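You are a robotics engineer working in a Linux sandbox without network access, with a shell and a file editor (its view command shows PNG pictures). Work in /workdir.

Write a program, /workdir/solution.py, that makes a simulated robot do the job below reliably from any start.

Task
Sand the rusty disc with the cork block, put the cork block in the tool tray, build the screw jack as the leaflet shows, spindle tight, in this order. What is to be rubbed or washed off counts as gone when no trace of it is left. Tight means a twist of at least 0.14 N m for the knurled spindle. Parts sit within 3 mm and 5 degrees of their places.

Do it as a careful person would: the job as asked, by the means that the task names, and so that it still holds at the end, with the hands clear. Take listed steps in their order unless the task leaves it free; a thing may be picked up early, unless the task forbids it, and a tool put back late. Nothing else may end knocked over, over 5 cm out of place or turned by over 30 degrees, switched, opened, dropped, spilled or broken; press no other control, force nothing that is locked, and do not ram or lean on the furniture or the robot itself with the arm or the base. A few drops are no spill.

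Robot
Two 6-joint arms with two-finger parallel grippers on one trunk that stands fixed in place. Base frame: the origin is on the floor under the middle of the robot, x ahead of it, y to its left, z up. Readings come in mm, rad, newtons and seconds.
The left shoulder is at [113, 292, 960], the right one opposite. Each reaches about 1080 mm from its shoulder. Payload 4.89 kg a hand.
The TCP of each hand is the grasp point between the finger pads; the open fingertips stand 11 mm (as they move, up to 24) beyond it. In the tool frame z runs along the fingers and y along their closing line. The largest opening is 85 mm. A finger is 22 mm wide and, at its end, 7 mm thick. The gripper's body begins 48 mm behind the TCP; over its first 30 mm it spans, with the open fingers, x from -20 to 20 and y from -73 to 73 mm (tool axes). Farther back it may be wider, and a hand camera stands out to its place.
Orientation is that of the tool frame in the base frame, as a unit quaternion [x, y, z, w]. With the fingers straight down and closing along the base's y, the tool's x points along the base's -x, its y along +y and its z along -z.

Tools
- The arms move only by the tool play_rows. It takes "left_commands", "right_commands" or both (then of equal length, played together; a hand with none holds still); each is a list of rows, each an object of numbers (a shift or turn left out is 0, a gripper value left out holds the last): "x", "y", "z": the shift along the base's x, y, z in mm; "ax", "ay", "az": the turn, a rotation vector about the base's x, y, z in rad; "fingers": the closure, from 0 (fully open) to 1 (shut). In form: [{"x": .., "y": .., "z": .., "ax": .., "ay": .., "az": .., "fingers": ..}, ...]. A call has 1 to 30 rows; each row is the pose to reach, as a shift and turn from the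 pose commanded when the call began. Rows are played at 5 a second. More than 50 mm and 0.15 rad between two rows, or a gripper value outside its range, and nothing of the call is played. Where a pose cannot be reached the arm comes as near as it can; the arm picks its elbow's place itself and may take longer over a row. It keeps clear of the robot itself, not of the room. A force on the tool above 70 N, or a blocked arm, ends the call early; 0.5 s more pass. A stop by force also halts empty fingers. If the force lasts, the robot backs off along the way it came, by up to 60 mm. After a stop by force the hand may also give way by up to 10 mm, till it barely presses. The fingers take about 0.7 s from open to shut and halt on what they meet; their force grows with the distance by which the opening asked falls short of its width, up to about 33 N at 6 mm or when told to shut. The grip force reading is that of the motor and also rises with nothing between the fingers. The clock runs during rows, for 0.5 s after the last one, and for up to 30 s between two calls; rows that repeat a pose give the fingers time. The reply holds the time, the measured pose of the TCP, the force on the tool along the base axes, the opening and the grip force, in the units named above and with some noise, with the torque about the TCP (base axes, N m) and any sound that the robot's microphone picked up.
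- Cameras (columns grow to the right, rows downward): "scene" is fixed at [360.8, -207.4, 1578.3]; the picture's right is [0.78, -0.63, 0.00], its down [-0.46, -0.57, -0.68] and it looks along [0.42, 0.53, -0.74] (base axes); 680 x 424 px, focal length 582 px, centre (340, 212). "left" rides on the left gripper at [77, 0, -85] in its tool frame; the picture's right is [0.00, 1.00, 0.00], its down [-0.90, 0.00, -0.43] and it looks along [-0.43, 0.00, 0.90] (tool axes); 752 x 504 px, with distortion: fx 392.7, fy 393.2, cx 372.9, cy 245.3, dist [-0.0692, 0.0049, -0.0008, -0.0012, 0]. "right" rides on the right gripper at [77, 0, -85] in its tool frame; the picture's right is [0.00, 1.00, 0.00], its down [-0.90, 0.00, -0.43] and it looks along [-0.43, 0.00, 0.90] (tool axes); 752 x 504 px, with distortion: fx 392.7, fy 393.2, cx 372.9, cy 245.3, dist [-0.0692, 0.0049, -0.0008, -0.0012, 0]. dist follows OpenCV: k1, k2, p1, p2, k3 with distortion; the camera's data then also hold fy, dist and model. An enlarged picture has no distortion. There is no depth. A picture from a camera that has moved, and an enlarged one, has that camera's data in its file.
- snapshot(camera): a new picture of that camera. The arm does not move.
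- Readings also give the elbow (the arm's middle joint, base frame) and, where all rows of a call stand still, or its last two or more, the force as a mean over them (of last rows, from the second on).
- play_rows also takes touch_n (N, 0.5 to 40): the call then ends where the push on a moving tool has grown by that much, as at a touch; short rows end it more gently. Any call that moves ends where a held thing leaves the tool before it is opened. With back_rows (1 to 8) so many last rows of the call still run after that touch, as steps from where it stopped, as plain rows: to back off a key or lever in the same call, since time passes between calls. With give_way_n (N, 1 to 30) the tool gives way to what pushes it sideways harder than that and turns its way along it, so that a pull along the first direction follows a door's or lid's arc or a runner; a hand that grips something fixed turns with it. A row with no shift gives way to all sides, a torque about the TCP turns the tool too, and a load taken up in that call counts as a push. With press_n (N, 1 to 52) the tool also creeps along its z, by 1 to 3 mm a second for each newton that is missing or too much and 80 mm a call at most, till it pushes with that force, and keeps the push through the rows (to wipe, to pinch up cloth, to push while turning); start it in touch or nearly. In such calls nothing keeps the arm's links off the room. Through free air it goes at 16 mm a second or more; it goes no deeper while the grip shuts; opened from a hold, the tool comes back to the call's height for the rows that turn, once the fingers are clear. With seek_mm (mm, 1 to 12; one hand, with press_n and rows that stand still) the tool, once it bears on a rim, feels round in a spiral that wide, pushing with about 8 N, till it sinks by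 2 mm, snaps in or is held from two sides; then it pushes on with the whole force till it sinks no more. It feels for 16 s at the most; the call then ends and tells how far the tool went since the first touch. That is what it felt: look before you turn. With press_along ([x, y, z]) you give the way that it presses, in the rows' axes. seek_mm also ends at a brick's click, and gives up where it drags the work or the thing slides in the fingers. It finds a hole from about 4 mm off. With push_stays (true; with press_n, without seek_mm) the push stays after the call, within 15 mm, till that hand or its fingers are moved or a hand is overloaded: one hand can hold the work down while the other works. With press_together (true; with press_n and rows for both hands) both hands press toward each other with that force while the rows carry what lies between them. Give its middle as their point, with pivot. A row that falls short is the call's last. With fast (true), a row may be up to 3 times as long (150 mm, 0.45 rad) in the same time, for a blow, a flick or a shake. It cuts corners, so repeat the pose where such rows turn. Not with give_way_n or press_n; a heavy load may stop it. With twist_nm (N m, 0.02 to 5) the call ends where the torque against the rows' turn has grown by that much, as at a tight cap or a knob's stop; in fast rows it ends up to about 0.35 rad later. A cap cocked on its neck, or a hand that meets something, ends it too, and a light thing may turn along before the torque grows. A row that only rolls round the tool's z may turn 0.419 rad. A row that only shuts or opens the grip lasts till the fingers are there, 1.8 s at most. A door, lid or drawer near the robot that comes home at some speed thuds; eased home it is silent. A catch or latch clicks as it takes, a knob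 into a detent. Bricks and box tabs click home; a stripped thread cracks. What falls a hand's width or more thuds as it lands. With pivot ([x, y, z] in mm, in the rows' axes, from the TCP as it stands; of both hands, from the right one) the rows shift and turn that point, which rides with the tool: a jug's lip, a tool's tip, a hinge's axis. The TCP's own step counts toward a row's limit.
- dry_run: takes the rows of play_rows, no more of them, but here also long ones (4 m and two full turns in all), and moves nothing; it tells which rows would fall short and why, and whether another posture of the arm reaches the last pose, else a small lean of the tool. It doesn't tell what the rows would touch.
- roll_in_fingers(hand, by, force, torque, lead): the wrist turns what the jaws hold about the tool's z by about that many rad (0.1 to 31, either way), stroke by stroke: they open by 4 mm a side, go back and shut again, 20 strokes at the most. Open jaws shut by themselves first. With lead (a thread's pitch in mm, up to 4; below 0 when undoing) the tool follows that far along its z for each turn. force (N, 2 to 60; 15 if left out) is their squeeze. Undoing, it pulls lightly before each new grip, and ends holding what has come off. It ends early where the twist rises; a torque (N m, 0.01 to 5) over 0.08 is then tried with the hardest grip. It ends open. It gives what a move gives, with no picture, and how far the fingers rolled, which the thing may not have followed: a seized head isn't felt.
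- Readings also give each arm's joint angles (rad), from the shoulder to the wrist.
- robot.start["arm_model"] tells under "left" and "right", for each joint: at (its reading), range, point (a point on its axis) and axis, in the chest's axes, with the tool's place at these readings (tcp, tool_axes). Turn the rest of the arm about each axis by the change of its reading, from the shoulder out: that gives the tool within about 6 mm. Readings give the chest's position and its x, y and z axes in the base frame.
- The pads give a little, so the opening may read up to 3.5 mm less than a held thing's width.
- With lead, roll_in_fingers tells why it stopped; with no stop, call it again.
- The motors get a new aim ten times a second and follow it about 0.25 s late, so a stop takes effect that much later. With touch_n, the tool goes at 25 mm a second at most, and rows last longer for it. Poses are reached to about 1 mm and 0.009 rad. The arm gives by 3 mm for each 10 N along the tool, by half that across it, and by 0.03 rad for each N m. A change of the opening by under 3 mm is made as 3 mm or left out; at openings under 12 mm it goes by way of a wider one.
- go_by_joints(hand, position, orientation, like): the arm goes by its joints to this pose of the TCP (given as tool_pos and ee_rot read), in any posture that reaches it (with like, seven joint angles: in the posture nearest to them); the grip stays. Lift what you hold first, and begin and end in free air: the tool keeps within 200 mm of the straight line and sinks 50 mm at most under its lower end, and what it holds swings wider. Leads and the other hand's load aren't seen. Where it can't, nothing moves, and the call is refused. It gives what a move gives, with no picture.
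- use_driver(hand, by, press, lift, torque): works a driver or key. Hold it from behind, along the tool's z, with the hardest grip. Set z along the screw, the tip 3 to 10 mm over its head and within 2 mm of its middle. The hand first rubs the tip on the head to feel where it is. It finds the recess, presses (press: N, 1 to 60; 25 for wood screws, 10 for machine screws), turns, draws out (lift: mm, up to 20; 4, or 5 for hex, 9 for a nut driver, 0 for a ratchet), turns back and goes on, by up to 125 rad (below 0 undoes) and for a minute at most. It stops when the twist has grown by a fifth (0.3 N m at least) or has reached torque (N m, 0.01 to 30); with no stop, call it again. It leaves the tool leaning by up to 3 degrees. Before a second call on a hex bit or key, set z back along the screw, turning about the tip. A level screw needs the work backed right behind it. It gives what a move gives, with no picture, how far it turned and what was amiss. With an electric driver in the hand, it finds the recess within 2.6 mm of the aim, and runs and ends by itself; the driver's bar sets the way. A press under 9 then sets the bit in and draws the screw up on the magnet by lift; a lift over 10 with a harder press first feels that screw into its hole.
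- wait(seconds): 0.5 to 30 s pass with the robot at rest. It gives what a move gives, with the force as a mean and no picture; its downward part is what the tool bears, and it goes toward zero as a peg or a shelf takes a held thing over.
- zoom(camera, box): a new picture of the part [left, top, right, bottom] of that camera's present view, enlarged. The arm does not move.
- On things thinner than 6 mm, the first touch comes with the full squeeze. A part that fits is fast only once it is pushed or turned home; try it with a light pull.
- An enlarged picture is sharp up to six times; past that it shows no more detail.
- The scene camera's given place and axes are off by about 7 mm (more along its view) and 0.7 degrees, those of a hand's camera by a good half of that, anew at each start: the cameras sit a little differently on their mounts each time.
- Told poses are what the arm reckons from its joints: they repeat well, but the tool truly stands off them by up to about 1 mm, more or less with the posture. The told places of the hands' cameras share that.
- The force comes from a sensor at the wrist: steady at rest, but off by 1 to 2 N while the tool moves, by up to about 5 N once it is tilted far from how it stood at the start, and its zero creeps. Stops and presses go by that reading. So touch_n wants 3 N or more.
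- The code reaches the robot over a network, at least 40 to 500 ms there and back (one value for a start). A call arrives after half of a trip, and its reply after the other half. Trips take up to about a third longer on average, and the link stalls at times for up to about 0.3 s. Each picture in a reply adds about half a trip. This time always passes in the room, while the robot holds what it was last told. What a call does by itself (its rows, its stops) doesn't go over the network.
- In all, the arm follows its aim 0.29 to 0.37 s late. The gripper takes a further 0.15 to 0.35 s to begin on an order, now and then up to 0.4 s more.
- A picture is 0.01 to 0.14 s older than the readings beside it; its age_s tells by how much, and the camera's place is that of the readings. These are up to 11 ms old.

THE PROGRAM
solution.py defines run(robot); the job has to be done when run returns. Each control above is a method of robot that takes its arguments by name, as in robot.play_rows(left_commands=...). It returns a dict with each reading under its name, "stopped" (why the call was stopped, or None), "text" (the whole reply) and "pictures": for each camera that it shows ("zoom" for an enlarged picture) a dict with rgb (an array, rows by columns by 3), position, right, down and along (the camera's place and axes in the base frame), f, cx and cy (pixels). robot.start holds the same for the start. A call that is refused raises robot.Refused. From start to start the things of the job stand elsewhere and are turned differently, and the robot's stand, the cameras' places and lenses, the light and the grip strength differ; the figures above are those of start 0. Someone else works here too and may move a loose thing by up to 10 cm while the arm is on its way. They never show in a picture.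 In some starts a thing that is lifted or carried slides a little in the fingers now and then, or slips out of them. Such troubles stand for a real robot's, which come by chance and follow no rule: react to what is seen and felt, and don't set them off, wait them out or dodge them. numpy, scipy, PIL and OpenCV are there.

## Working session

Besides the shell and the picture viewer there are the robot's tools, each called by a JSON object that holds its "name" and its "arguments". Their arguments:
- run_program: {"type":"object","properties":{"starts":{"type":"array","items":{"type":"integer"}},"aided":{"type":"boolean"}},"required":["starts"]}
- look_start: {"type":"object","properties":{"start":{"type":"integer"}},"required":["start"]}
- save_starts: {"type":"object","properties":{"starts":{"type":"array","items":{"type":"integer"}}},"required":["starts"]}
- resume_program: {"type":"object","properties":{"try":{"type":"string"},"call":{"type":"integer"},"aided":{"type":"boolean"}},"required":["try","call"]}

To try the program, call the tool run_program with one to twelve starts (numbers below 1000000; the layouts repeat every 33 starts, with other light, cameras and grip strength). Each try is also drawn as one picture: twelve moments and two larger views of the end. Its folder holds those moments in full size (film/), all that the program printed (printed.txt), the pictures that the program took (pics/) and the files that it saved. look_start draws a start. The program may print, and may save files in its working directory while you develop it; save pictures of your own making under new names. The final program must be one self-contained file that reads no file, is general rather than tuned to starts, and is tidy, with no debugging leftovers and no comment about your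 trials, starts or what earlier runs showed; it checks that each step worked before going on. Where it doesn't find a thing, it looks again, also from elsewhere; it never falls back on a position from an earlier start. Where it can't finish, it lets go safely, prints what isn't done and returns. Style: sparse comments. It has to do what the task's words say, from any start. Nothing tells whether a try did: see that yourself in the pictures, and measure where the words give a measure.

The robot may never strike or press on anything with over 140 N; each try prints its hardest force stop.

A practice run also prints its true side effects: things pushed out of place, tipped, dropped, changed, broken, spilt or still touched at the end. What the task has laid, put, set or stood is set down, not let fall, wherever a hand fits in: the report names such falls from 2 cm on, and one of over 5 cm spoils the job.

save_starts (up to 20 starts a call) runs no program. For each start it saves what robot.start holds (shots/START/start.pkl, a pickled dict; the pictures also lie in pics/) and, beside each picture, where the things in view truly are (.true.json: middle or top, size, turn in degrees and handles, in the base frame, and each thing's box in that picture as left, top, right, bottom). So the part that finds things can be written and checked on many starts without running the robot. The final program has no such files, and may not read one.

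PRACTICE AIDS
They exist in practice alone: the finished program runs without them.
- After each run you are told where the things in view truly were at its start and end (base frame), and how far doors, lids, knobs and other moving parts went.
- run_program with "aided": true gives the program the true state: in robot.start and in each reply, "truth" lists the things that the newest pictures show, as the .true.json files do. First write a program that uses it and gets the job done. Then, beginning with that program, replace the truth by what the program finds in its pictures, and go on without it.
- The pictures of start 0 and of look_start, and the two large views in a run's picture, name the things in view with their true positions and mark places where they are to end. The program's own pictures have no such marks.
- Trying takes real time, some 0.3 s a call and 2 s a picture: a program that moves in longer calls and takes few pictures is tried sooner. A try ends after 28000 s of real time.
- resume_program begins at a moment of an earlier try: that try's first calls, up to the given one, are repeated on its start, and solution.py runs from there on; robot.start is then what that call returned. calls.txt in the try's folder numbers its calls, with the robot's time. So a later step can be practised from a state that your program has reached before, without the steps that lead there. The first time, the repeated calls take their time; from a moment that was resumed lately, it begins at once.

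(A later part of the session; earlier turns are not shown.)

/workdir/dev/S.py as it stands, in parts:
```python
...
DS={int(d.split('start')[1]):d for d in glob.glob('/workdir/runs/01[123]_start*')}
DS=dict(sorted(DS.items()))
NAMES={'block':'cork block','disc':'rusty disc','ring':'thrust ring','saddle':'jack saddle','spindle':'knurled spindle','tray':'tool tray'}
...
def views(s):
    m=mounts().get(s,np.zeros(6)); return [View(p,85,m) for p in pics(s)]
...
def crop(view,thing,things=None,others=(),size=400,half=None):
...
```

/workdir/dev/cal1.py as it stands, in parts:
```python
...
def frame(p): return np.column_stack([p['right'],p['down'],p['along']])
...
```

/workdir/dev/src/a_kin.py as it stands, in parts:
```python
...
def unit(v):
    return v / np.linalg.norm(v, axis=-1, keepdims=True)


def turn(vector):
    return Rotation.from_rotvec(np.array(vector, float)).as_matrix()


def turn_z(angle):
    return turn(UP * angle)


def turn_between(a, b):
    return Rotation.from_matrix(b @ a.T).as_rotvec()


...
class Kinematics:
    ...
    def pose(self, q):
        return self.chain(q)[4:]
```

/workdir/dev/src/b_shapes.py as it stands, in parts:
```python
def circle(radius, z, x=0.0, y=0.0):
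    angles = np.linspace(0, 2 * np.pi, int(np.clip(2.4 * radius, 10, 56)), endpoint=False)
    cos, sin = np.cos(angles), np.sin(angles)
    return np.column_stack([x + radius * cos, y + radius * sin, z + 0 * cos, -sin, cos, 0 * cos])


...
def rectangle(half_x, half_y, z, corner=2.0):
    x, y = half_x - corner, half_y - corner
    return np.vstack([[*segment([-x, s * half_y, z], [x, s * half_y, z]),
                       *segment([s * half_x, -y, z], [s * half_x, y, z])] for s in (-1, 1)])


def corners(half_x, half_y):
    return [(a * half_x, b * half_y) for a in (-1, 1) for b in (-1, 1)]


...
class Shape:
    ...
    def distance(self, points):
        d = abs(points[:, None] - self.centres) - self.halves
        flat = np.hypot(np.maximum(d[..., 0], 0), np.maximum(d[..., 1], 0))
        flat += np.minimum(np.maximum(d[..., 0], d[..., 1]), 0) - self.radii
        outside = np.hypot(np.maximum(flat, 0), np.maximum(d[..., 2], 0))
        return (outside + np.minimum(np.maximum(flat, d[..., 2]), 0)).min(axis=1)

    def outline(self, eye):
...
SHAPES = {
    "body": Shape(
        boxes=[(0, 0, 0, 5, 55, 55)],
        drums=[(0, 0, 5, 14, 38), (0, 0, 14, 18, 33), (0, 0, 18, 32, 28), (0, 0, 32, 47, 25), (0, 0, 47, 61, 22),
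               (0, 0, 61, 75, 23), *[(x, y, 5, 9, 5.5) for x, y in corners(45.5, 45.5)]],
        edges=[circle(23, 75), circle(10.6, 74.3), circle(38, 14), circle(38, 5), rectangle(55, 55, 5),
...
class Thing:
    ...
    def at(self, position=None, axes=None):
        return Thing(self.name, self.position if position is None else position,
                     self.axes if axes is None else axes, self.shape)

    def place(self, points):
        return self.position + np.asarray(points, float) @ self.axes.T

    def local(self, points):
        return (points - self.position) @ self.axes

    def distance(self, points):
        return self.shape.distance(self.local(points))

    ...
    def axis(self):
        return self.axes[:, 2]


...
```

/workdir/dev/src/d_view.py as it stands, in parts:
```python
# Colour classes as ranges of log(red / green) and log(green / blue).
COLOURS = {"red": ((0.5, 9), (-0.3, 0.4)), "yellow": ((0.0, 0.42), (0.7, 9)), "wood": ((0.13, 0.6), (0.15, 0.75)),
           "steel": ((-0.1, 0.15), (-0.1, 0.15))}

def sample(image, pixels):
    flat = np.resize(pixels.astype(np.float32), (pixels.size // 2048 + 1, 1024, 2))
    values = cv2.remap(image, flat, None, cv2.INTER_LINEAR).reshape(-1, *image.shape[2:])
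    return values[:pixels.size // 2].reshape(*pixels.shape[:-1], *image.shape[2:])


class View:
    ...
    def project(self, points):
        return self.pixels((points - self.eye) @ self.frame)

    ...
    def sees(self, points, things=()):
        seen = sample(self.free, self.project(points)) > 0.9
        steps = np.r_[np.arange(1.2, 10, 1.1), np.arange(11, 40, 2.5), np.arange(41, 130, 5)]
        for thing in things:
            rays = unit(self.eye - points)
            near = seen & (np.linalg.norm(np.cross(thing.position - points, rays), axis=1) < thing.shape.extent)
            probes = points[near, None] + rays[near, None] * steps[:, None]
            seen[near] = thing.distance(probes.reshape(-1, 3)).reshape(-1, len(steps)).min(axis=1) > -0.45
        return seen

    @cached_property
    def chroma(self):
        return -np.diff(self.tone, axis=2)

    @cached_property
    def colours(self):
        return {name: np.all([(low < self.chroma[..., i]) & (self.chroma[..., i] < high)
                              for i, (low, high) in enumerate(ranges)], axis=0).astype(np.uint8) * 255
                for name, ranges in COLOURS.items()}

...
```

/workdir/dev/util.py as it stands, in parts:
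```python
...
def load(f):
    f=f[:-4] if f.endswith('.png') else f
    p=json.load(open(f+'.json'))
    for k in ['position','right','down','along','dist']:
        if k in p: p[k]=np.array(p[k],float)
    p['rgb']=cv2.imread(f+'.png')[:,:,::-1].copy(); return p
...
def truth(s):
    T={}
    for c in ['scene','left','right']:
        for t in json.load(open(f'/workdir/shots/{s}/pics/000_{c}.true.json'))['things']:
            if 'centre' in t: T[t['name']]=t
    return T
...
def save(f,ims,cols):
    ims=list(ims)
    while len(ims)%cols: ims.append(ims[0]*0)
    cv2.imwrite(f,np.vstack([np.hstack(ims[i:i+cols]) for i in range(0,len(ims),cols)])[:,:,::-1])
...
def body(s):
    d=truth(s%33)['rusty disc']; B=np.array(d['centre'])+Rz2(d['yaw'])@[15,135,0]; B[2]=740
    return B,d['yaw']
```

View /workdir/dev/m.png

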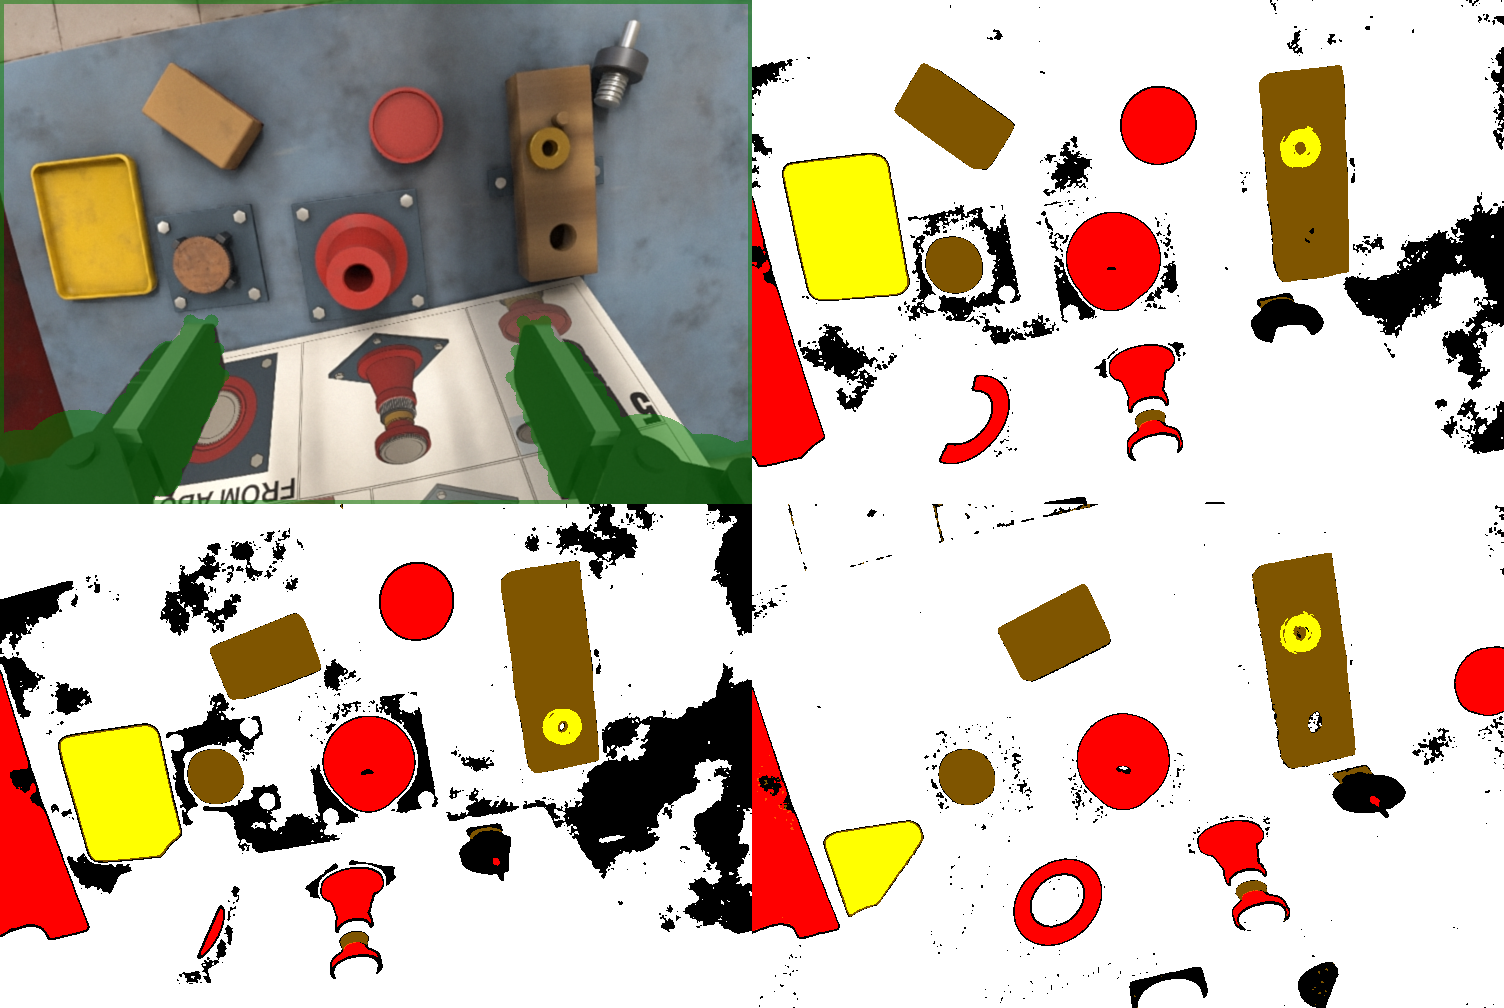

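```bash
cd /workdir; python3 - <<'EOF'
p='dev/src/d_view.py'; s=open(p).read()
a=s.index('COLOURS = '); b=s.index('def sample')
s=s[:a]+'''COLOURS = {"red": ((0.5, 9), (-0.3, 0.4)), "yellow": ((0.0, 0.45), (0.56, 9)), "wood": ((0.12, 0.5), (0.13, 0.56)),
           "steel": ((-0.13, 0.18), (-0.13, 0.18))}


'''+s[b:]
s=s.replace('''            seen[near] = thing.distance(probes.reshape(-1, 3)).reshape(-1, len(steps)).min(axis=1) > -0.45
''','''            seen[near] = thing.distance(probes.reshape(-1, 3)).reshape(-1, len(steps)).min(axis=1) > -0.45
''')
s=s.replace('''    @cached_property
    def chroma(self):''','''    def support(self, points, tangents):
        """How well the picture's edges run along these short lines, from -1 to 1."""
        pixels = self.project(points)
        x, y = np.moveaxis(self.project(points + 0.3 * tangents) - pixels, -1, 0)
        grain = sample(self.grain, pixels)
        return (grain[..., 0] * (x * x - y * y) + grain[..., 1] * 2 * x * y) / (x * x + y * y + 1e-9)

    def edge_offsets(self, pixels, normals, reach):
        """The signed distances to the likeliest edge along each normal, and their weights."""
        offsets = np.arange(-round(reach) - 1, round(reach) + 1.1, 0.5)
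        profile = np.exp(0.6 * sample(self.tone, pixels[:, None] + offsets[:, None] * normals[:, None]))
        slope = np.linalg.norm(profile[:, 2:] - profile[:, :-2], axis=2)
        before, middle, after = slope[:, :-2], slope[:, 1:-1], slope[:, 2:]
        merit = ((middle >= before) & (middle > after)) * middle / (middle + 1.0) / (1 + (offsets[2:-2] / reach) ** 2 * 2)
        best = np.arange(len(pixels)), merit.argmax(axis=1)
        fine = 0.25 * (before - after)[best] / np.minimum((before + after - 2 * middle)[best], -1e-6)
        weights = (merit[best] > 0) * middle[best] ** 2 / (middle[best] ** 2 + 0.5 ** 2)
        return offsets[2:-2][best[1]] + np.clip(fine, -0.25, 0.25), weights

    @cached_property
    def chroma(self):''')
open(p,'w').write(s)
EOF
cat > dev/src/e_fit.py <<'EOF'


def visible_outline(view, thing, others):
    lines = thing.shape.outline(thing.local(view.eye))
    points, tangents = thing.place(lines[:, :3]), lines[:, 3:] @ thing.axes.T
    seen = view.sees(points, [thing, *others])
    return points[seen], tangents[seen]


def fit(thing, views, others=(), spread=(5, 5, 2, 0.1, 0.1, 0.3), frame=np.eye(3), reach=4.0):
    """Moves a thing's outline onto the edges in the views.

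    Spread tells how far off it may be, as shifts and turns along the axes of frame.
    """
    first, change, stiffness = thing, np.zeros(6), np.diag(np.array(spread, float) ** -2)
    for share in (1, 1, 0.7, 0.5, 0.35, 0.25, 0.2, 0.15):
        normal_matrix, pull = stiffness.copy(), -stiffness @ change
        for view in views:
            points, tangents = visible_outline(view, thing, others)
            if len(points) < 6:
                continue
            pixels = view.project(points)
            normals = unit(view.project(points + 0.1 * tangents) - pixels + 1e-9) @ [[0, 1], [-1, 0]]
            window = max(2.0, share * reach * view.focal[0] / np.linalg.norm(thing.position - view.eye))
            offsets, weights = view.edge_offsets(pixels, normals, window)
            weights *= 0.4 / (1 + (offsets / (0.35 * window)) ** 2)
            shifts = ((view.project(points[:, None] + 0.1 * frame.T) - pixels[:, None]) * normals[:, None]).sum(2) * 10
            slopes = np.hstack([shifts, np.cross((points - thing.position) @ frame, shifts)])
            normal_matrix += slopes.T @ (slopes * weights[:, None])
            pull += slopes.T @ (weights * offsets)
        change += 1.2 * np.linalg.solve(normal_matrix, pull) if share > 0.3 else np.linalg.solve(normal_matrix, pull)
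        thing = first.at(first.position + frame @ change[:3], turn(frame @ change[3:]) @ first.axes)
    return thing


def likeness(thing, views, others=()):
    """How well the views bear a thing out, by its edges and its colour, from about 0 to 1."""
    edges, colours = [], []
    for view in views:
        edges += list(view.support(*visible_outline(view, thing, others)))
        if thing.shape.colour:
            skin = thing.place(thing.shape.skin)
            skin = skin[view.sees(skin, others)]
            colours += list(sample(view.colours[thing.shape.colour], view.project(skin)) / 255)
    enough = 0.25 * len(thing.shape.edges)
    return np.sum(edges) / max(len(edges), enough) * (np.mean(colours) if colours else 1.0)


def scan(name, views, positions, turns, others=(), tries=4, **options):
    """The best of the poses made of positions and turns, fitted to the views, with its likeness."""
    shape, poses = SHAPES[name], []
    for axes in turns:
        skin = positions[:, None] + shape.skin[::len(shape.skin) // 14] @ axes.T
        pixels = [view.project(skin) for view in views]
        seen = sum(sample(view.free, p).mean(axis=1) for view, p in zip(views, pixels))
        colour = sum((sample(view.colours[shape.colour], p) * sample(view.free, p)).mean(axis=1)
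                     for view, p in zip(views, pixels)) / 255 / np.maximum(seen, 0.6)
        likely = np.flatnonzero(colour > max(0.4, colour.max() - 0.3))
        if len(likely):
            score = 0
            for view in views:
                lines = shape.outline((view.eye - positions[likely].mean(axis=0)) @ axes)
                lines = lines[::len(lines) // 70 + 1]
                score += view.support(positions[likely, None] + lines[:, :3] @ axes.T, lines[:, 3:] @ axes.T).mean(1)
            score *= colour[likely] / np.maximum(seen[likely], 0.6)
            poses += [(score[i], positions[likely[i]], axes) for i in np.argsort(-score)[:20]]
    results, tried = [(0.0, None)], []
    for _, position, axes in sorted(poses, key=lambda pose: -pose[0]):
        if all(np.linalg.norm(position - p) > 8 or np.linalg.norm(turn_between(axes, a)) > 0.3 for p, a in tried):
            tried.append((position, axes))
            thing = fit(Thing(name, position, axes), views, others, **options)
            results.append((likeness(thing, views, others), thing))
            if len(tried) == tries:
                break
    return max(results, key=lambda result: result[0])


def lattice(half_x, half_y, pitch):
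    x, y = np.meshgrid(np.arange(-half_x, half_x + 0.1, pitch), np.arange(-half_y, half_y + 0.1, pitch))
    return np.column_stack([x.ravel(), y.ravel(), 0 * x.ravel()])


def lying(angle, rise=0.0):
    """Axes whose z points along a heading, raised above the level by an angle."""
    return turn_z(angle) @ turn([0, np.pi / 2 - rise, 0])
EOF
sed -i 's/    flat = np.resize(pixels.astype(np.float32), (pixels.size \/\/ 2048 + 1, 1024, 2))/    flat = np.resize(pixels.astype(np.float32), (pixels.size \/\/ 2048 + 1, 1024, 2))/' dev/src/d_view.py
cat > dev/t4.py <<'EOF'
from S import *
out={}
for s in [int(a) for a in sys.argv[1:]] or DS:
    V=views(s); T=truth(s); B,y=util.body(s); W=turn_z(np.radians(y))
    th={'body':Thing('body',B,W),'rack':Thing('rack',B+W@[-55,170,0],W),'holder':Thing('holder',B+W@[-15,-135,0],W)}
    for k,n in NAMES.items():
        if n not in T: continue
        c=np.array(T[n]['centre'],float)
        if k=='tray': c[2]=740
        if k=='spindle':
            t0=time.time()
            q,t=scan(k,V[1:4]+V[-3:-2],c+lattice(12,12,3),[lying(a,r) for a in np.arange(0,6.28,0.17) for r in (-0.4,0,0.4)],list(th.values()),spread=(5,5,3,.2,.2,.3)); th[k]=t
        else: th[k]=Thing(k,c,turn_z(np.radians(T[n]['yaw'])))
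    line=f'{s:2d}'
    for k,t in list(th.items()):
        o=[x for x in th.values() if x.name!=k]
        f=fit(t,V[1:],o,reach=3); th[k]=f
        ref=np.array(T[NAMES[k]]['centre']) if k=='spindle' else t.position
        line+=f' {k[:3]} {" ".join("%4.1f"%a for a in (f.position-ref)@W)} {np.degrees(np.arccos(f.axis[2])):3.0f} {likeness(f,V[1:],o):.2f}|'
    print(line); out[s]={k:(t.position,t.axes) for k,t in th.items()}
if len(sys.argv)==1: pickle.dump(out,open('dev/fits.pkl','wb'))
EOF
time python3 dev/t4.py
```

```text
 0 bod -0.2 -0.4  0.1   0 0.63| rac  1.5 -0.3 -1.9   0 0.62| hol  0.3 -0.7 -0.1   2 0.60| blo  0.4 -0.7 -1.4   1 0.82| dis  0.0 -0.2 -1.0   1 0.80| rin -0.1 -0.3 -0.9   2 0.82| sad  0.3 -0.7 -1.5   0 0.79| spi  0.9 -2.3 -0.9  91 0.50| tra -0.4  0.4  0.5   0 0.05|
 1 bod  0.2  0.4  1.1   0 0.65| rac -0.2  0.8  0.1   0 0.62| hol  0.1 -0.1  0.5   2 0.64| blo  0.2  0.5 -0.2   1 0.82| dis  0.2  0.9  0.3   0 0.83| rin  0.3  0.7  0.6   1 0.82| sad  0.1  0.7 -0.2   0 0.84| spi  1.5 -1.0 -0.4  93 0.45| tra -0.5  1.8  1.8   1 0.07|
 2 bod  0.5  0.1  1.0   0 0.66| rac  0.4  0.5  0.3   0 0.62| hol  0.6 -0.7  0.3   1 0.65| blo -0.5  0.0 -0.4   1 0.86| dis  0.1  0.2 -0.4   1 0.83| rin  0.4  0.6  0.9   1 0.82| sad  0.8  0.4  0.2   0 0.82| spi  2.4  2.4 -0.2  92 0.47| tra -0.1 -0.2  1.0   1 0.02|
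 3 bod  0.1 -0.5  0.7   0 0.66| rac  0.4 -0.2 -0.8   0 0.65| hol -0.3 -1.0 -0.2   2 0.65| blo  0.5 -0.7 -0.8   1 0.84| dis  0.0 -0.0 -0.1   1 0.83| rin  0.1 -0.4 -0.4   2 0.83| sad -0.3 -0.0 -1.0   0 0.83| spi  2.9 -1.4 -0.9  93 0.57| tra -0.5  0.8  0.6   1 0.05|
 4 bod -0.8 -0.9 -0.5   0 0.66| rac  0.1 -0.5 -2.3   1 0.64| hol -0.3 -0.5 -0.4   1 0.64| blo -0.9 -1.2 -1.8   1 0.82| dis -0.8 -0.6 -1.7   1 0.84| rin -0.4 -0.7 -1.1   1 0.83| sad -0.7 -1.2 -1.9   0 0.82| spi  1.3 -2.5 -2.4  66 0.52| tra -0.4 -0.4 -0.2   2 0.10|
 5 bod -0.0 -0.3  0.5   0 0.67| rac  1.7 -0.0 -0.9   0 0.67| hol  0.2 -0.9  0.2   1 0.69| blo -0.4 -0.4 -0.7   1 0.84| dis -0.4 -0.2 -0.5   0 0.82| rin  0.3  0.1 -0.1   1 0.81| sad -0.3 -0.6 -0.6   0 0.82| spi -2.5  1.3 -0.0  90 0.64| tra -0.3  0.3  1.9   1 0.08|
 6 bod  0.0  0.1 -0.0   0 0.65| rac  0.5  0.3 -1.0   1 0.65| hol  0.8 -0.6 -0.4   1 0.66| blo  0.5 -0.3 -1.5   1 0.80| dis  0.2  0.3 -0.9   0 0.84| rin -0.0 -0.1 -0.8   1 0.84| sad  0.0 -0.3 -1.5   0 0.82| spi  1.2  1.9 -0.7  91 0.48| tra -0.7 -1.7 -0.5   1 0.15|
 7 bod -0.2  0.1  0.7   0 0.68| rac  0.2  0.2 -0.1   0 0.65| hol -0.1 -0.6 -0.2   1 0.68| blo -0.3  0.6 -0.5   1 0.82| dis -0.4  0.2 -1.0   1 0.84| rin -0.2  0.3  0.6   1 0.84| sad -0.4 -0.2 -0.2   0 0.83| spi  2.3  0.4  0.4  90 0.50| tra -0.7  0.2  0.7   1 0.05|
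 8 bod -0.2 -0.5  1.2   0 0.65| rac  0.3 -0.5  0.2   0 0.64| hol  0.4 -0.6  1.0   1 0.63| blo -0.2 -0.1 -0.0   1 0.81| dis  0.1 -0.0  0.2   1 0.83| rin  0.2 -0.5  1.3   2 0.75| sad  0.2 -0.4 -0.5   1 0.78| spi -2.1  1.6  0.9  90 0.48| tra -0.6  0.8  1.4   2 0.07|
 9 bod -0.8  1.0 -0.2   0 0.69| rac -0.9  1.2 -1.2   0 0.63| hol -0.3  0.7 -0.6   1 0.69| blo -1.3  1.3 -1.2   1 0.82| dis -0.8  1.6 -1.3   1 0.84| rin -1.1  0.9 -0.1   2 0.83| sad -0.7  1.4 -1.3   1 0.79| spi -2.1  2.3 -0.9  91 0.49| tra -0.4 -0.1  0.5   0 0.04|
10 bod  0.2 -1.0  0.6   0 0.63| rac  0.7 -0.6 -1.3   0 0.64| hol  1.0 -0.6  0.2   2 0.56| blo  0.1 -1.2 -0.2   1 0.82| dis  0.1 -0.9 -0.2   1 0.85| rin  0.1 -0.5 -0.2   3 0.82| sad  0.6 -0.7 -0.8   1 0.79| spi -2.2 -0.9 -2.6  90 0.42| tra  0.2  0.4  1.4   1 0.07|
11 bod -1.0 -1.2  0.4   0 0.67| rac -0.9 -0.9 -0.5   1 0.66| hol -0.3 -0.8 -0.0   2 0.63| blo -0.9 -1.4 -0.5   1 0.83| dis -1.1 -1.0 -0.5   0 0.84| rin -0.6 -1.1 -0.2   2 0.87| sad -1.1 -1.1 -0.7   0 0.85| spi -2.3 -2.6 -1.7  91 0.47|
12 bod  0.0  0.2  1.1   0 0.64| rac  0.6  0.3  0.2   0 0.66| hol  0.5 -0.6  0.5   1 0.68| blo -0.0  0.3 -0.3   1 0.82| dis -0.2  0.3 -0.1   1 0.84| rin  0.1  0.1  0.6   1 0.87| sad  0.3  0.3  0.1   0 0.76| spi -0.9  1.7 -0.1  89 0.51| tra -0.7  0.5  1.2   2 0.03|
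13 bod  1.1  1.4  0.8   0 0.68| rac  1.1  1.5 -0.4   0 0.62| hol  1.2  0.7 -0.0   2 0.67| blo -0.1  0.0 -0.9   1 0.82| dis  0.5  1.1 -1.4   0 0.82| rin  0.3  0.8 -0.1   1 0.84| sad  0.5  0.3 -0.3   1 0.81| spi  2.0 -1.1 -0.6  92 0.52|
14 bod  0.3 -1.2  0.8   0 0.67| rac  0.5 -0.9 -0.4   0 0.63| hol  0.2 -0.8  0.9   1 0.64| blo  0.2 -1.2 -0.5   0 0.86| dis -0.0 -1.2 -0.4   1 0.84| rin  0.4 -1.2  0.5   1 0.85| sad -0.1 -1.6 -0.7   1 0.82| spi  0.1 -3.2 -1.4  67 0.57| tra -0.0 -0.1  1.5   2 0.07|
15 bod -0.5 -0.4 -1.0   0 0.64| rac -0.2 -0.0 -2.0   0 0.65| hol -0.2 -0.8 -1.1   1 0.64| blo -0.5  0.3 -2.3   0 0.84| dis -0.8  0.1 -1.9   1 0.85| rin -0.5 -0.6 -1.4   1 0.83| sad -0.7  0.2 -2.1   0 0.81| spi  1.5  0.5 -2.8  64 0.47| tra  0.3 -0.8  0.2   0 0.13|
17 bod -0.7 -0.5 -0.2   0 0.66| rac -0.5 -0.5 -1.3   0 0.66| hol -0.4 -0.5  0.3   1 0.68| blo -1.2 -0.4 -1.5   1 0.85| dis -0.6 -0.2 -1.1   0 0.82| rin -0.4 -0.4 -1.0   1 0.69| sad -1.1 -0.0 -1.6   0 0.84| spi -2.0  2.5 -4.3  89 0.53| tra -0.6 -0.1  0.5   1 -0.01|
18 bod -0.1  0.3  0.4   0 0.67| rac  0.0  0.1 -0.4   0 0.60| hol  0.5 -0.1  0.2   1 0.67| blo -0.3  0.3 -1.1   1 0.85| dis  0.2  0.6 -0.8   1 0.82| rin  0.4 -0.1 -0.1   1 0.82| sad  0.6  0.1 -0.9   0 0.80| spi -3.0  1.1 -0.9  90 0.54| tra -0.5  0.2  0.2   0 0.07|
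19 bod  0.0 -0.2  0.8   0 0.64| rac  0.1 -0.1 -0.4   0 0.67| hol  0.7 -0.9  0.7   1 0.66| blo  0.1 -0.2 -0.6   1 0.84| dis -0.0  0.1 -0.0   1 0.84| rin  0.0 -0.1  0.2   2 0.79| sad  0.0  0.0 -0.4   0 0.81| spi -1.9 -0.4 -0.1  90 0.43| tra -0.9  1.6  0.0   4 0.16|
20 bod -0.1 -1.2  0.9   0 0.64| rac  0.1 -1.4  0.0   0 0.62| hol  0.3 -1.0  0.9   2 0.58| blo -0.1 -1.0  0.1   0 0.85| dis -0.2 -1.5 -0.2   1 0.85| rin  0.1 -1.2  0.4   1 0.75| sad -0.0 -1.4  0.1   1 0.78| spi  2.2 -2.3 -0.7  66 0.53| tra -0.4 -0.2  2.0   1 0.07|
23 bod  0.1 -1.5  1.0   0 0.70| rac  0.2 -1.2 -0.4   0 0.66| hol  0.4 -1.1  0.4   2 0.61| blo -0.5 -1.0 -0.7   1 0.86| dis -0.0 -1.1  0.4   0 0.83| rin  0.3 -0.7 -0.2   0 0.86| sad  0.5 -1.3 -0.9   1 0.85| spi -1.8 -1.2 -0.7  67 0.58| tra -0.4 -0.3  0.0   1 0.02|
27 bod -0.6 -0.1 -0.8   0 0.68| rac -0.3 -0.2 -1.9   0 0.64| hol  0.0 -0.5 -1.0   1 0.65| blo -0.7 -0.2 -1.9   1 0.82| dis -0.7  0.4 -1.7   0 0.83| rin -0.3 -0.2 -1.6   1 0.83| sad -0.4 -0.6 -2.2   0 0.83| spi  0.2 -2.1 -2.3  90 0.51| tra -0.1  0.5  1.4   1 0.14|
31 bod -0.2  0.3  0.6   0 0.64| rac -0.4  0.5 -0.0   0 0.59| hol  0.2 -0.3 -0.5   1 0.65| blo -0.0  0.3 -1.1   1 0.81| dis -0.3  0.5 -0.9   1 0.84| rin  0.5  0.3  0.6   1 0.82| sad -0.1  0.3 -0.4   0 0.81| spi -2.7  1.0 -2.1  67 0.50| tra -0.8  0.2  1.1   2 0.04|
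32 bod -0.7  0.5  0.3   0 0.69| rac -0.2  1.0 -1.2   0 0.65| hol -0.2  0.1 -0.1   1 0.72| blo -0.9  0.7 -0.8   1 0.85| dis -0.6  0.8 -0.9   0 0.82| rin -0.4  1.0 -0.4   1 0.85| sad -1.2  1.0 -0.9   0 0.83| spi -1.5 -1.2 -0.5  94 0.54|
real	1m29.076s
user	1m28.265s
sys	0m0.531s
```

```bash
cd /workdir; cat > dev/t5.py <<'EOF'
from S import *
F=pickle.load(open('dev/fits.pkl','rb')); ims=[]
for a in sys.argv[1:]:
    s,k,i=a.split(':'); s=int(s); V=views(s); th={n:Thing(n,*v) for n,v in F[s].items()}
    o=[x for x in th.values() if x.name!=k]
    ims.append(crop(V[int(i)],th[k],others=o,size=480))
save('dev/m.png',ims,4)
EOF
python3 dev/t5.py 2:body:5 2:body:6 2:holder:5 2:rack:12 2:block:9 2:spindle:10 23:spindle:10 4:spindle:10 2:saddle:11 2:ring:12 2:disc:5 2:tray:3
```

```text
(no output)
```

View /workdir/dev/m.png

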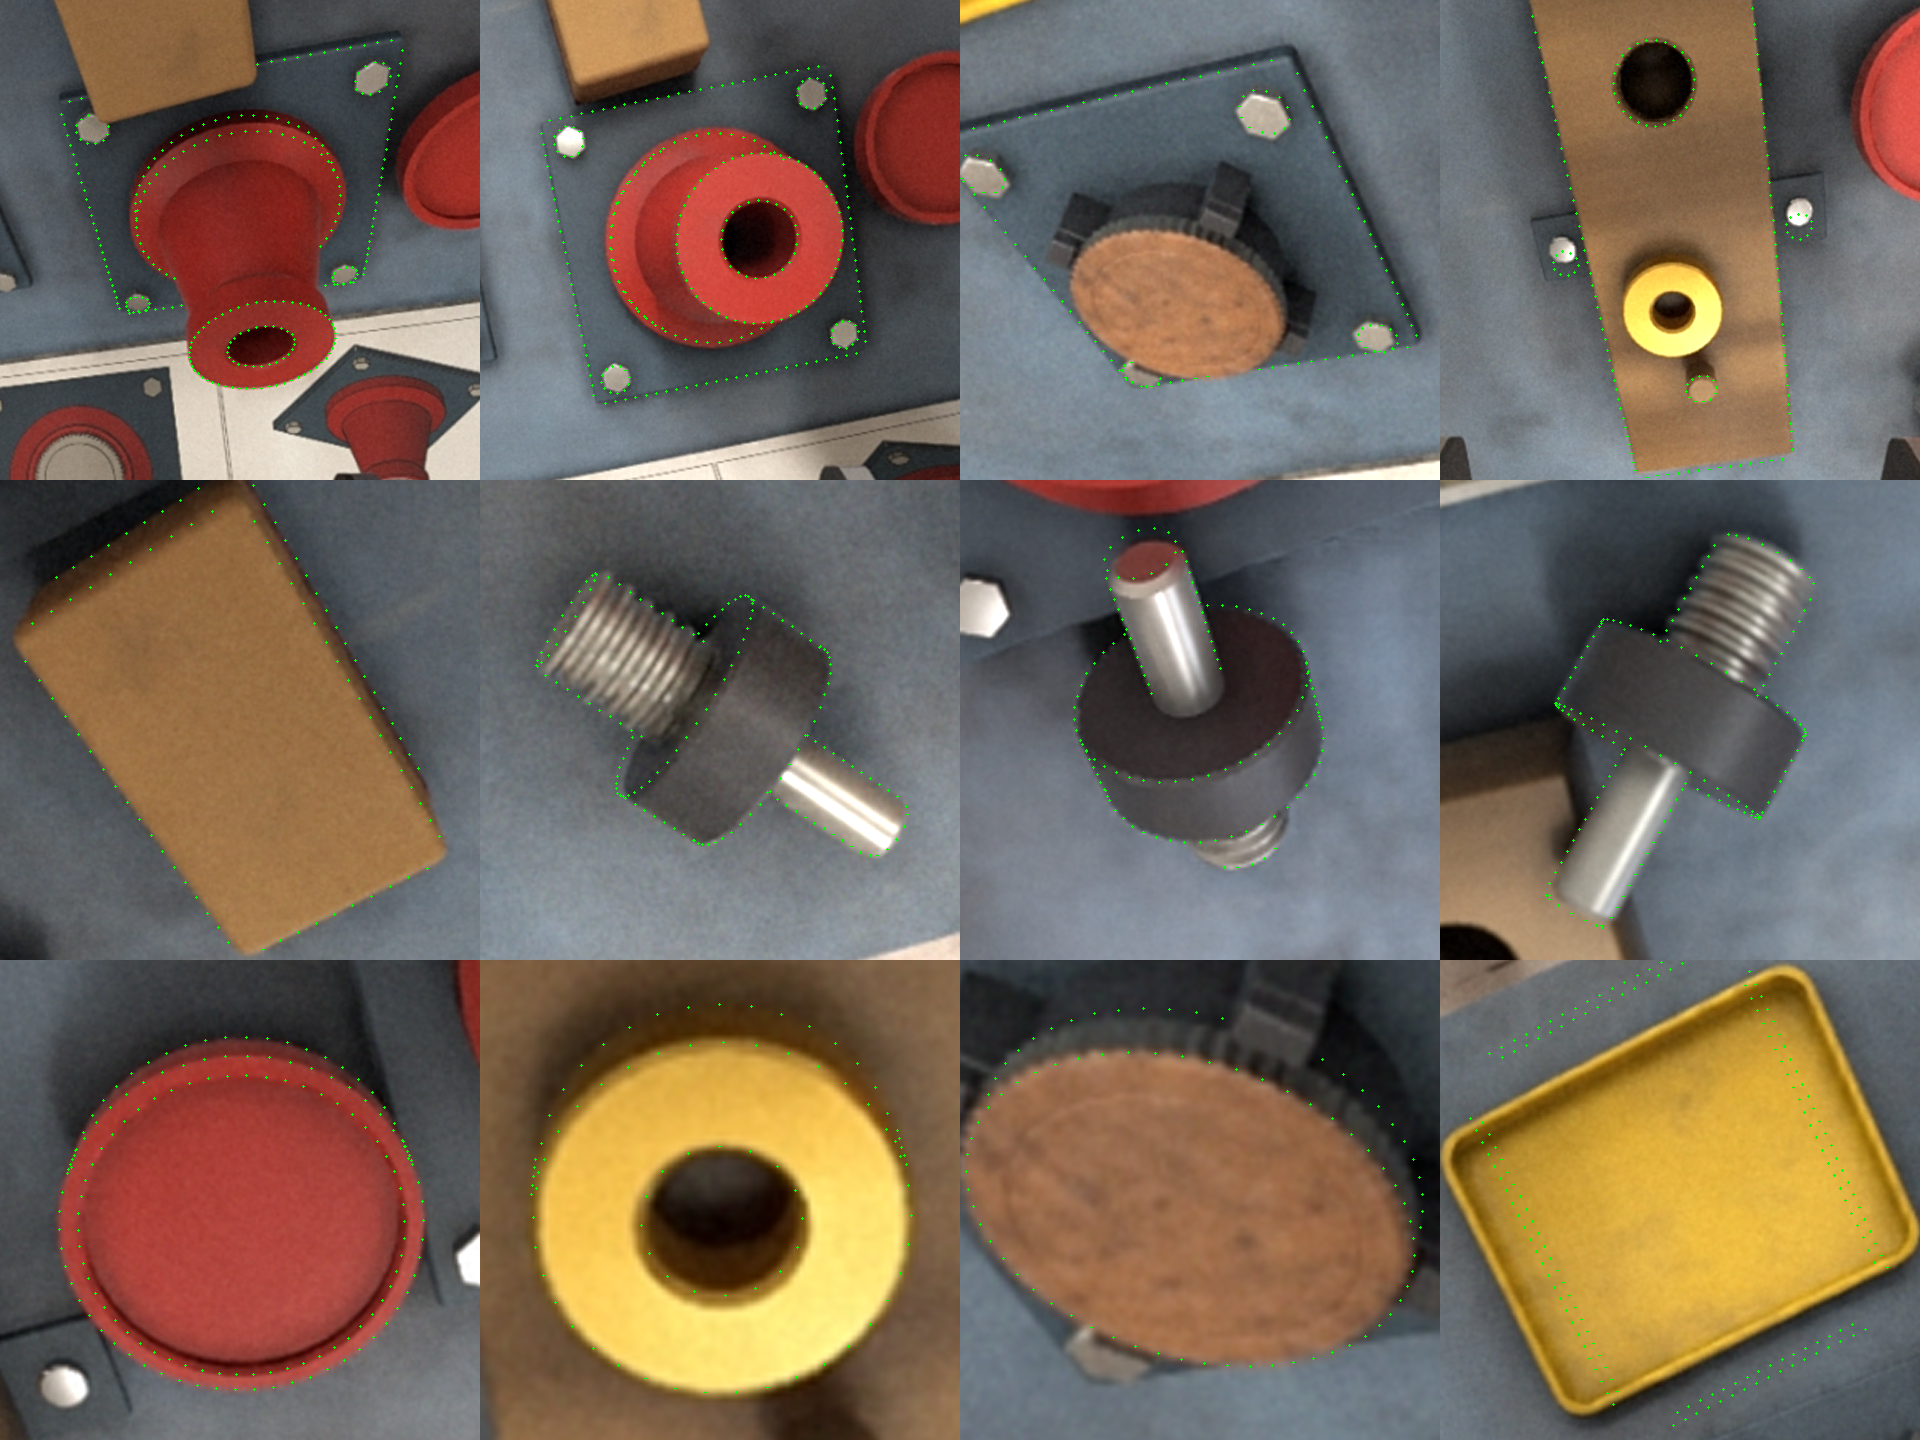

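```bash
cd /workdir; cat > dev/t6.py <<'EOF'
from S import *
F=pickle.load(open('dev/fits.pkl','rb'))
def circ(x=0,y=0): return lambda p: circle(p[0],p[1],x,y)
def bolts(p): return np.vstack([circle(p[0],p[1],x,y) for x,y in corners(p[2],p[2])])
def rect(c): return lambda p: rectangle(p[0],p[1],p[2],c)
C={'body':[(circ(),[23,75]),(circ(),[10.6,74.3]),(circ(),[38,14]),(circ(),[38,5]),(rect(2),[55,55,5]),(bolts,[5.4,9,45.5])],
'holder':[(rect(2),[45,45,4]),(bolts,[5.4,8,36])],
'rack':[(rect(2),[82,30,28]),(rect(2),[82,30,0]),(lambda p:circle(p[0],p[1],p[2]),[11.5,28,55]),(lambda p:circle(p[0],p[1],p[2]),[5,39,-40]),(lambda p:np.vstack([circle(p[0],p[1],p[3],p[2]),circle(p[0],p[1],p[3],-p[2])]),[4.5,6,42,2])],
'block':[(rect(3),[39.3,23.3,15.3]),(rect(3),[40,24,-15.5])],
'disc':[(circ(),[24.6,3.5]),(circ(),[24.6,-3.5])],
'ring':[(circ(),[15.7,5.2]),(circ(),[15.7,-5.2]),(circ(),[6.7,4.8])],
'saddle':[(circ(),[29,14]),(circ(),[26,14]),(circ(),[29,3]),(circ(),[26,11])],
'spindle':[(circ(),[19.8,-8]),(circ(),[19.8,8]),(circ(),[9,-31]),(circ(),[5.5,36]),(circ(),[9.5,-29.5])],
'tray':[(rect(12),[62.5,47.5,13]),(rect(12),[59.5,44.5,13.5])]}
VV={s:views(s)[1:] for s in list(DS)[::2]}
for k in sys.argv[1:] or C:
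  data=[]
  for s,V in VV.items():
    th={n:Thing(n,*v) for n,v in F[s].items()}
    if k not in th: continue
    o=[x for x in th.values() if x.name!=k]; t=th[k]
    if k=='tray': t=fit(t.at(axes=t.axes@turn_z(np.pi/2)),V,o,reach=4)
    data+=[(v,t,o) for v in V if np.linalg.norm(v.eye-t.position)<(380 if k=='tray' else 290)]
  for f,p in C[k]:
    p=np.array(p,float); p0=p.copy()
    for it in range(5):
      A=[];b=[];w=[];su=[]
      for v,t,o in data:
        L=f(p); P=t.place(L[:,:3]); Q=t.place(f(p0)[:,:3]) if len(f(p0))==len(L) else P
        ok=v.sees(P+unit(v.eye-P)*1.0,[t,*o])
        if ok.sum()<3: continue
        P=P[ok]; Tn=L[ok,3:]@t.axes.T; px=v.project(P); n=unit(v.project(P+.1*Tn)-px)@[[0,1],[-1,0]]
        off,ww=v.edge_offsets(px,n,3 if it<2 else 2); su+=list(v.support(P,Tn))
        J=[((v.project(t.place(f(p+1e-4*e)[ok,:3]))-px)*n).sum(1)*1e4 if len(f(p+1e-4*e))==len(L) else off*0 for e in np.eye(len(p))]
        A.append(np.array(J).T); b.append(off); w.append(ww/(1+(off/0.8)**2))
      A,b,w=np.vstack(A),np.hstack(b),np.hstack(w)
      p+=1.5*np.linalg.solve(A.T@(A*w[:,None])+np.eye(len(p))*1e-3,A.T@(w*b))
    print(k,p0,'->',p,'n',len(b),'med',np.median(abs(b)).round(2),'support',np.mean(su).round(2))
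EOF
time python3 dev/t6.py
```

```text
body [23. 75.] -> [23.06 75.3 ] n 3911 med 0.35 support 0.77
body [10.6 74.3] -> [10.19 74.14] n 1725 med 0.34 support 0.95
body [38. 14.] -> [40.08 13.36] n 3429 med 0.28 support 0.91
body [38.  5.] -> [40.04 11.22] n 3286 med 1.75 support 0.77
body [55. 55.  5.] -> [54.67 54.89  4.71] n 6851 med 0.62 support 0.5
body [ 5.4  9.  45.5] -> [ 5.31  9.08 45.01] n 3311 med 0.41 support 0.85
holder [45. 45.  4.] -> [45.18 45.07  4.1 ] n 4726 med 0.5 support 0.59
holder [ 5.4  8.  36. ] -> [ 5.29  8.22 35.29] n 2797 med 0.72 support 0.78
rack [82. 30. 28.] -> [80.19 29.9  27.74] n 2935 med 0.42 support 0.76
rack [82. 30.  0.] -> [81.35 30.06  1.33] n 1110 med 0.44 support 0.74
rack [11.5 28.  55. ] -> [11.63 28.64 54.96] n 628 med 0.61 support 0.9
rack [  5.  39. -40.] -> [  5.14  39.16 -40.16] n 329 med 0.54 support 0.71
rack [ 4.5  6.  42.   2. ] -> [ 4.34  5.8  42.22  3.92] n 552 med 1.24 support 0.66
block [39.3 23.3 15.3] -> [39.56 23.18 15.12] n 3013 med 0.34 support 0.88
block [ 40.   24.  -15.5] -> [ 39.71  23.9  -14.89] n 1490 med 0.42 support 0.83
disc [24.6  3.5] -> [24.66  3.38] n 3281 med 0.29 support 0.85
disc [24.6 -3.5] -> [23.86 -2.64] n 756 med 0.94 support 0.81
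ring [15.7  5.2] -> [15.75  4.95] n 1106 med 0.41 support 0.91
ring [15.7 -5.2] -> [15.87 -4.42] n 615 med 0.39 support 0.77
ring [6.7 4.8] -> [6.69 5.24] n 418 med 0.8 support 0.88
saddle [29. 14.] -> [29.07 14.  ] n 2908 med 0.3 support 0.89
saddle [26. 14.] -> [25.9  12.72] n 2909 med 0.64 support 0.78
saddle [29.  3.] -> [28.96  4.42] n 1443 med 0.33 support 0.84Traceback (most recent call last):
  File "/workdir/dev/t6.py", line 36, in <module>
    A,b,w=np.vstack(A),np.hstack(b),np.hstack(w)
          ~~~~~~~~~^^^
    return _nx.concatenate(arrs, 0, dtype=dtype, casting=casting)
           ~~~~~~~~~~~~~~~^^^^^^^^^^^^^^^^^^^^^^^^^^^^^^^^^^^^^^^
ValueError: need at least one array to concatenate

real	0m21.689s
user	0m20.447s
sys	0m1.281s
```

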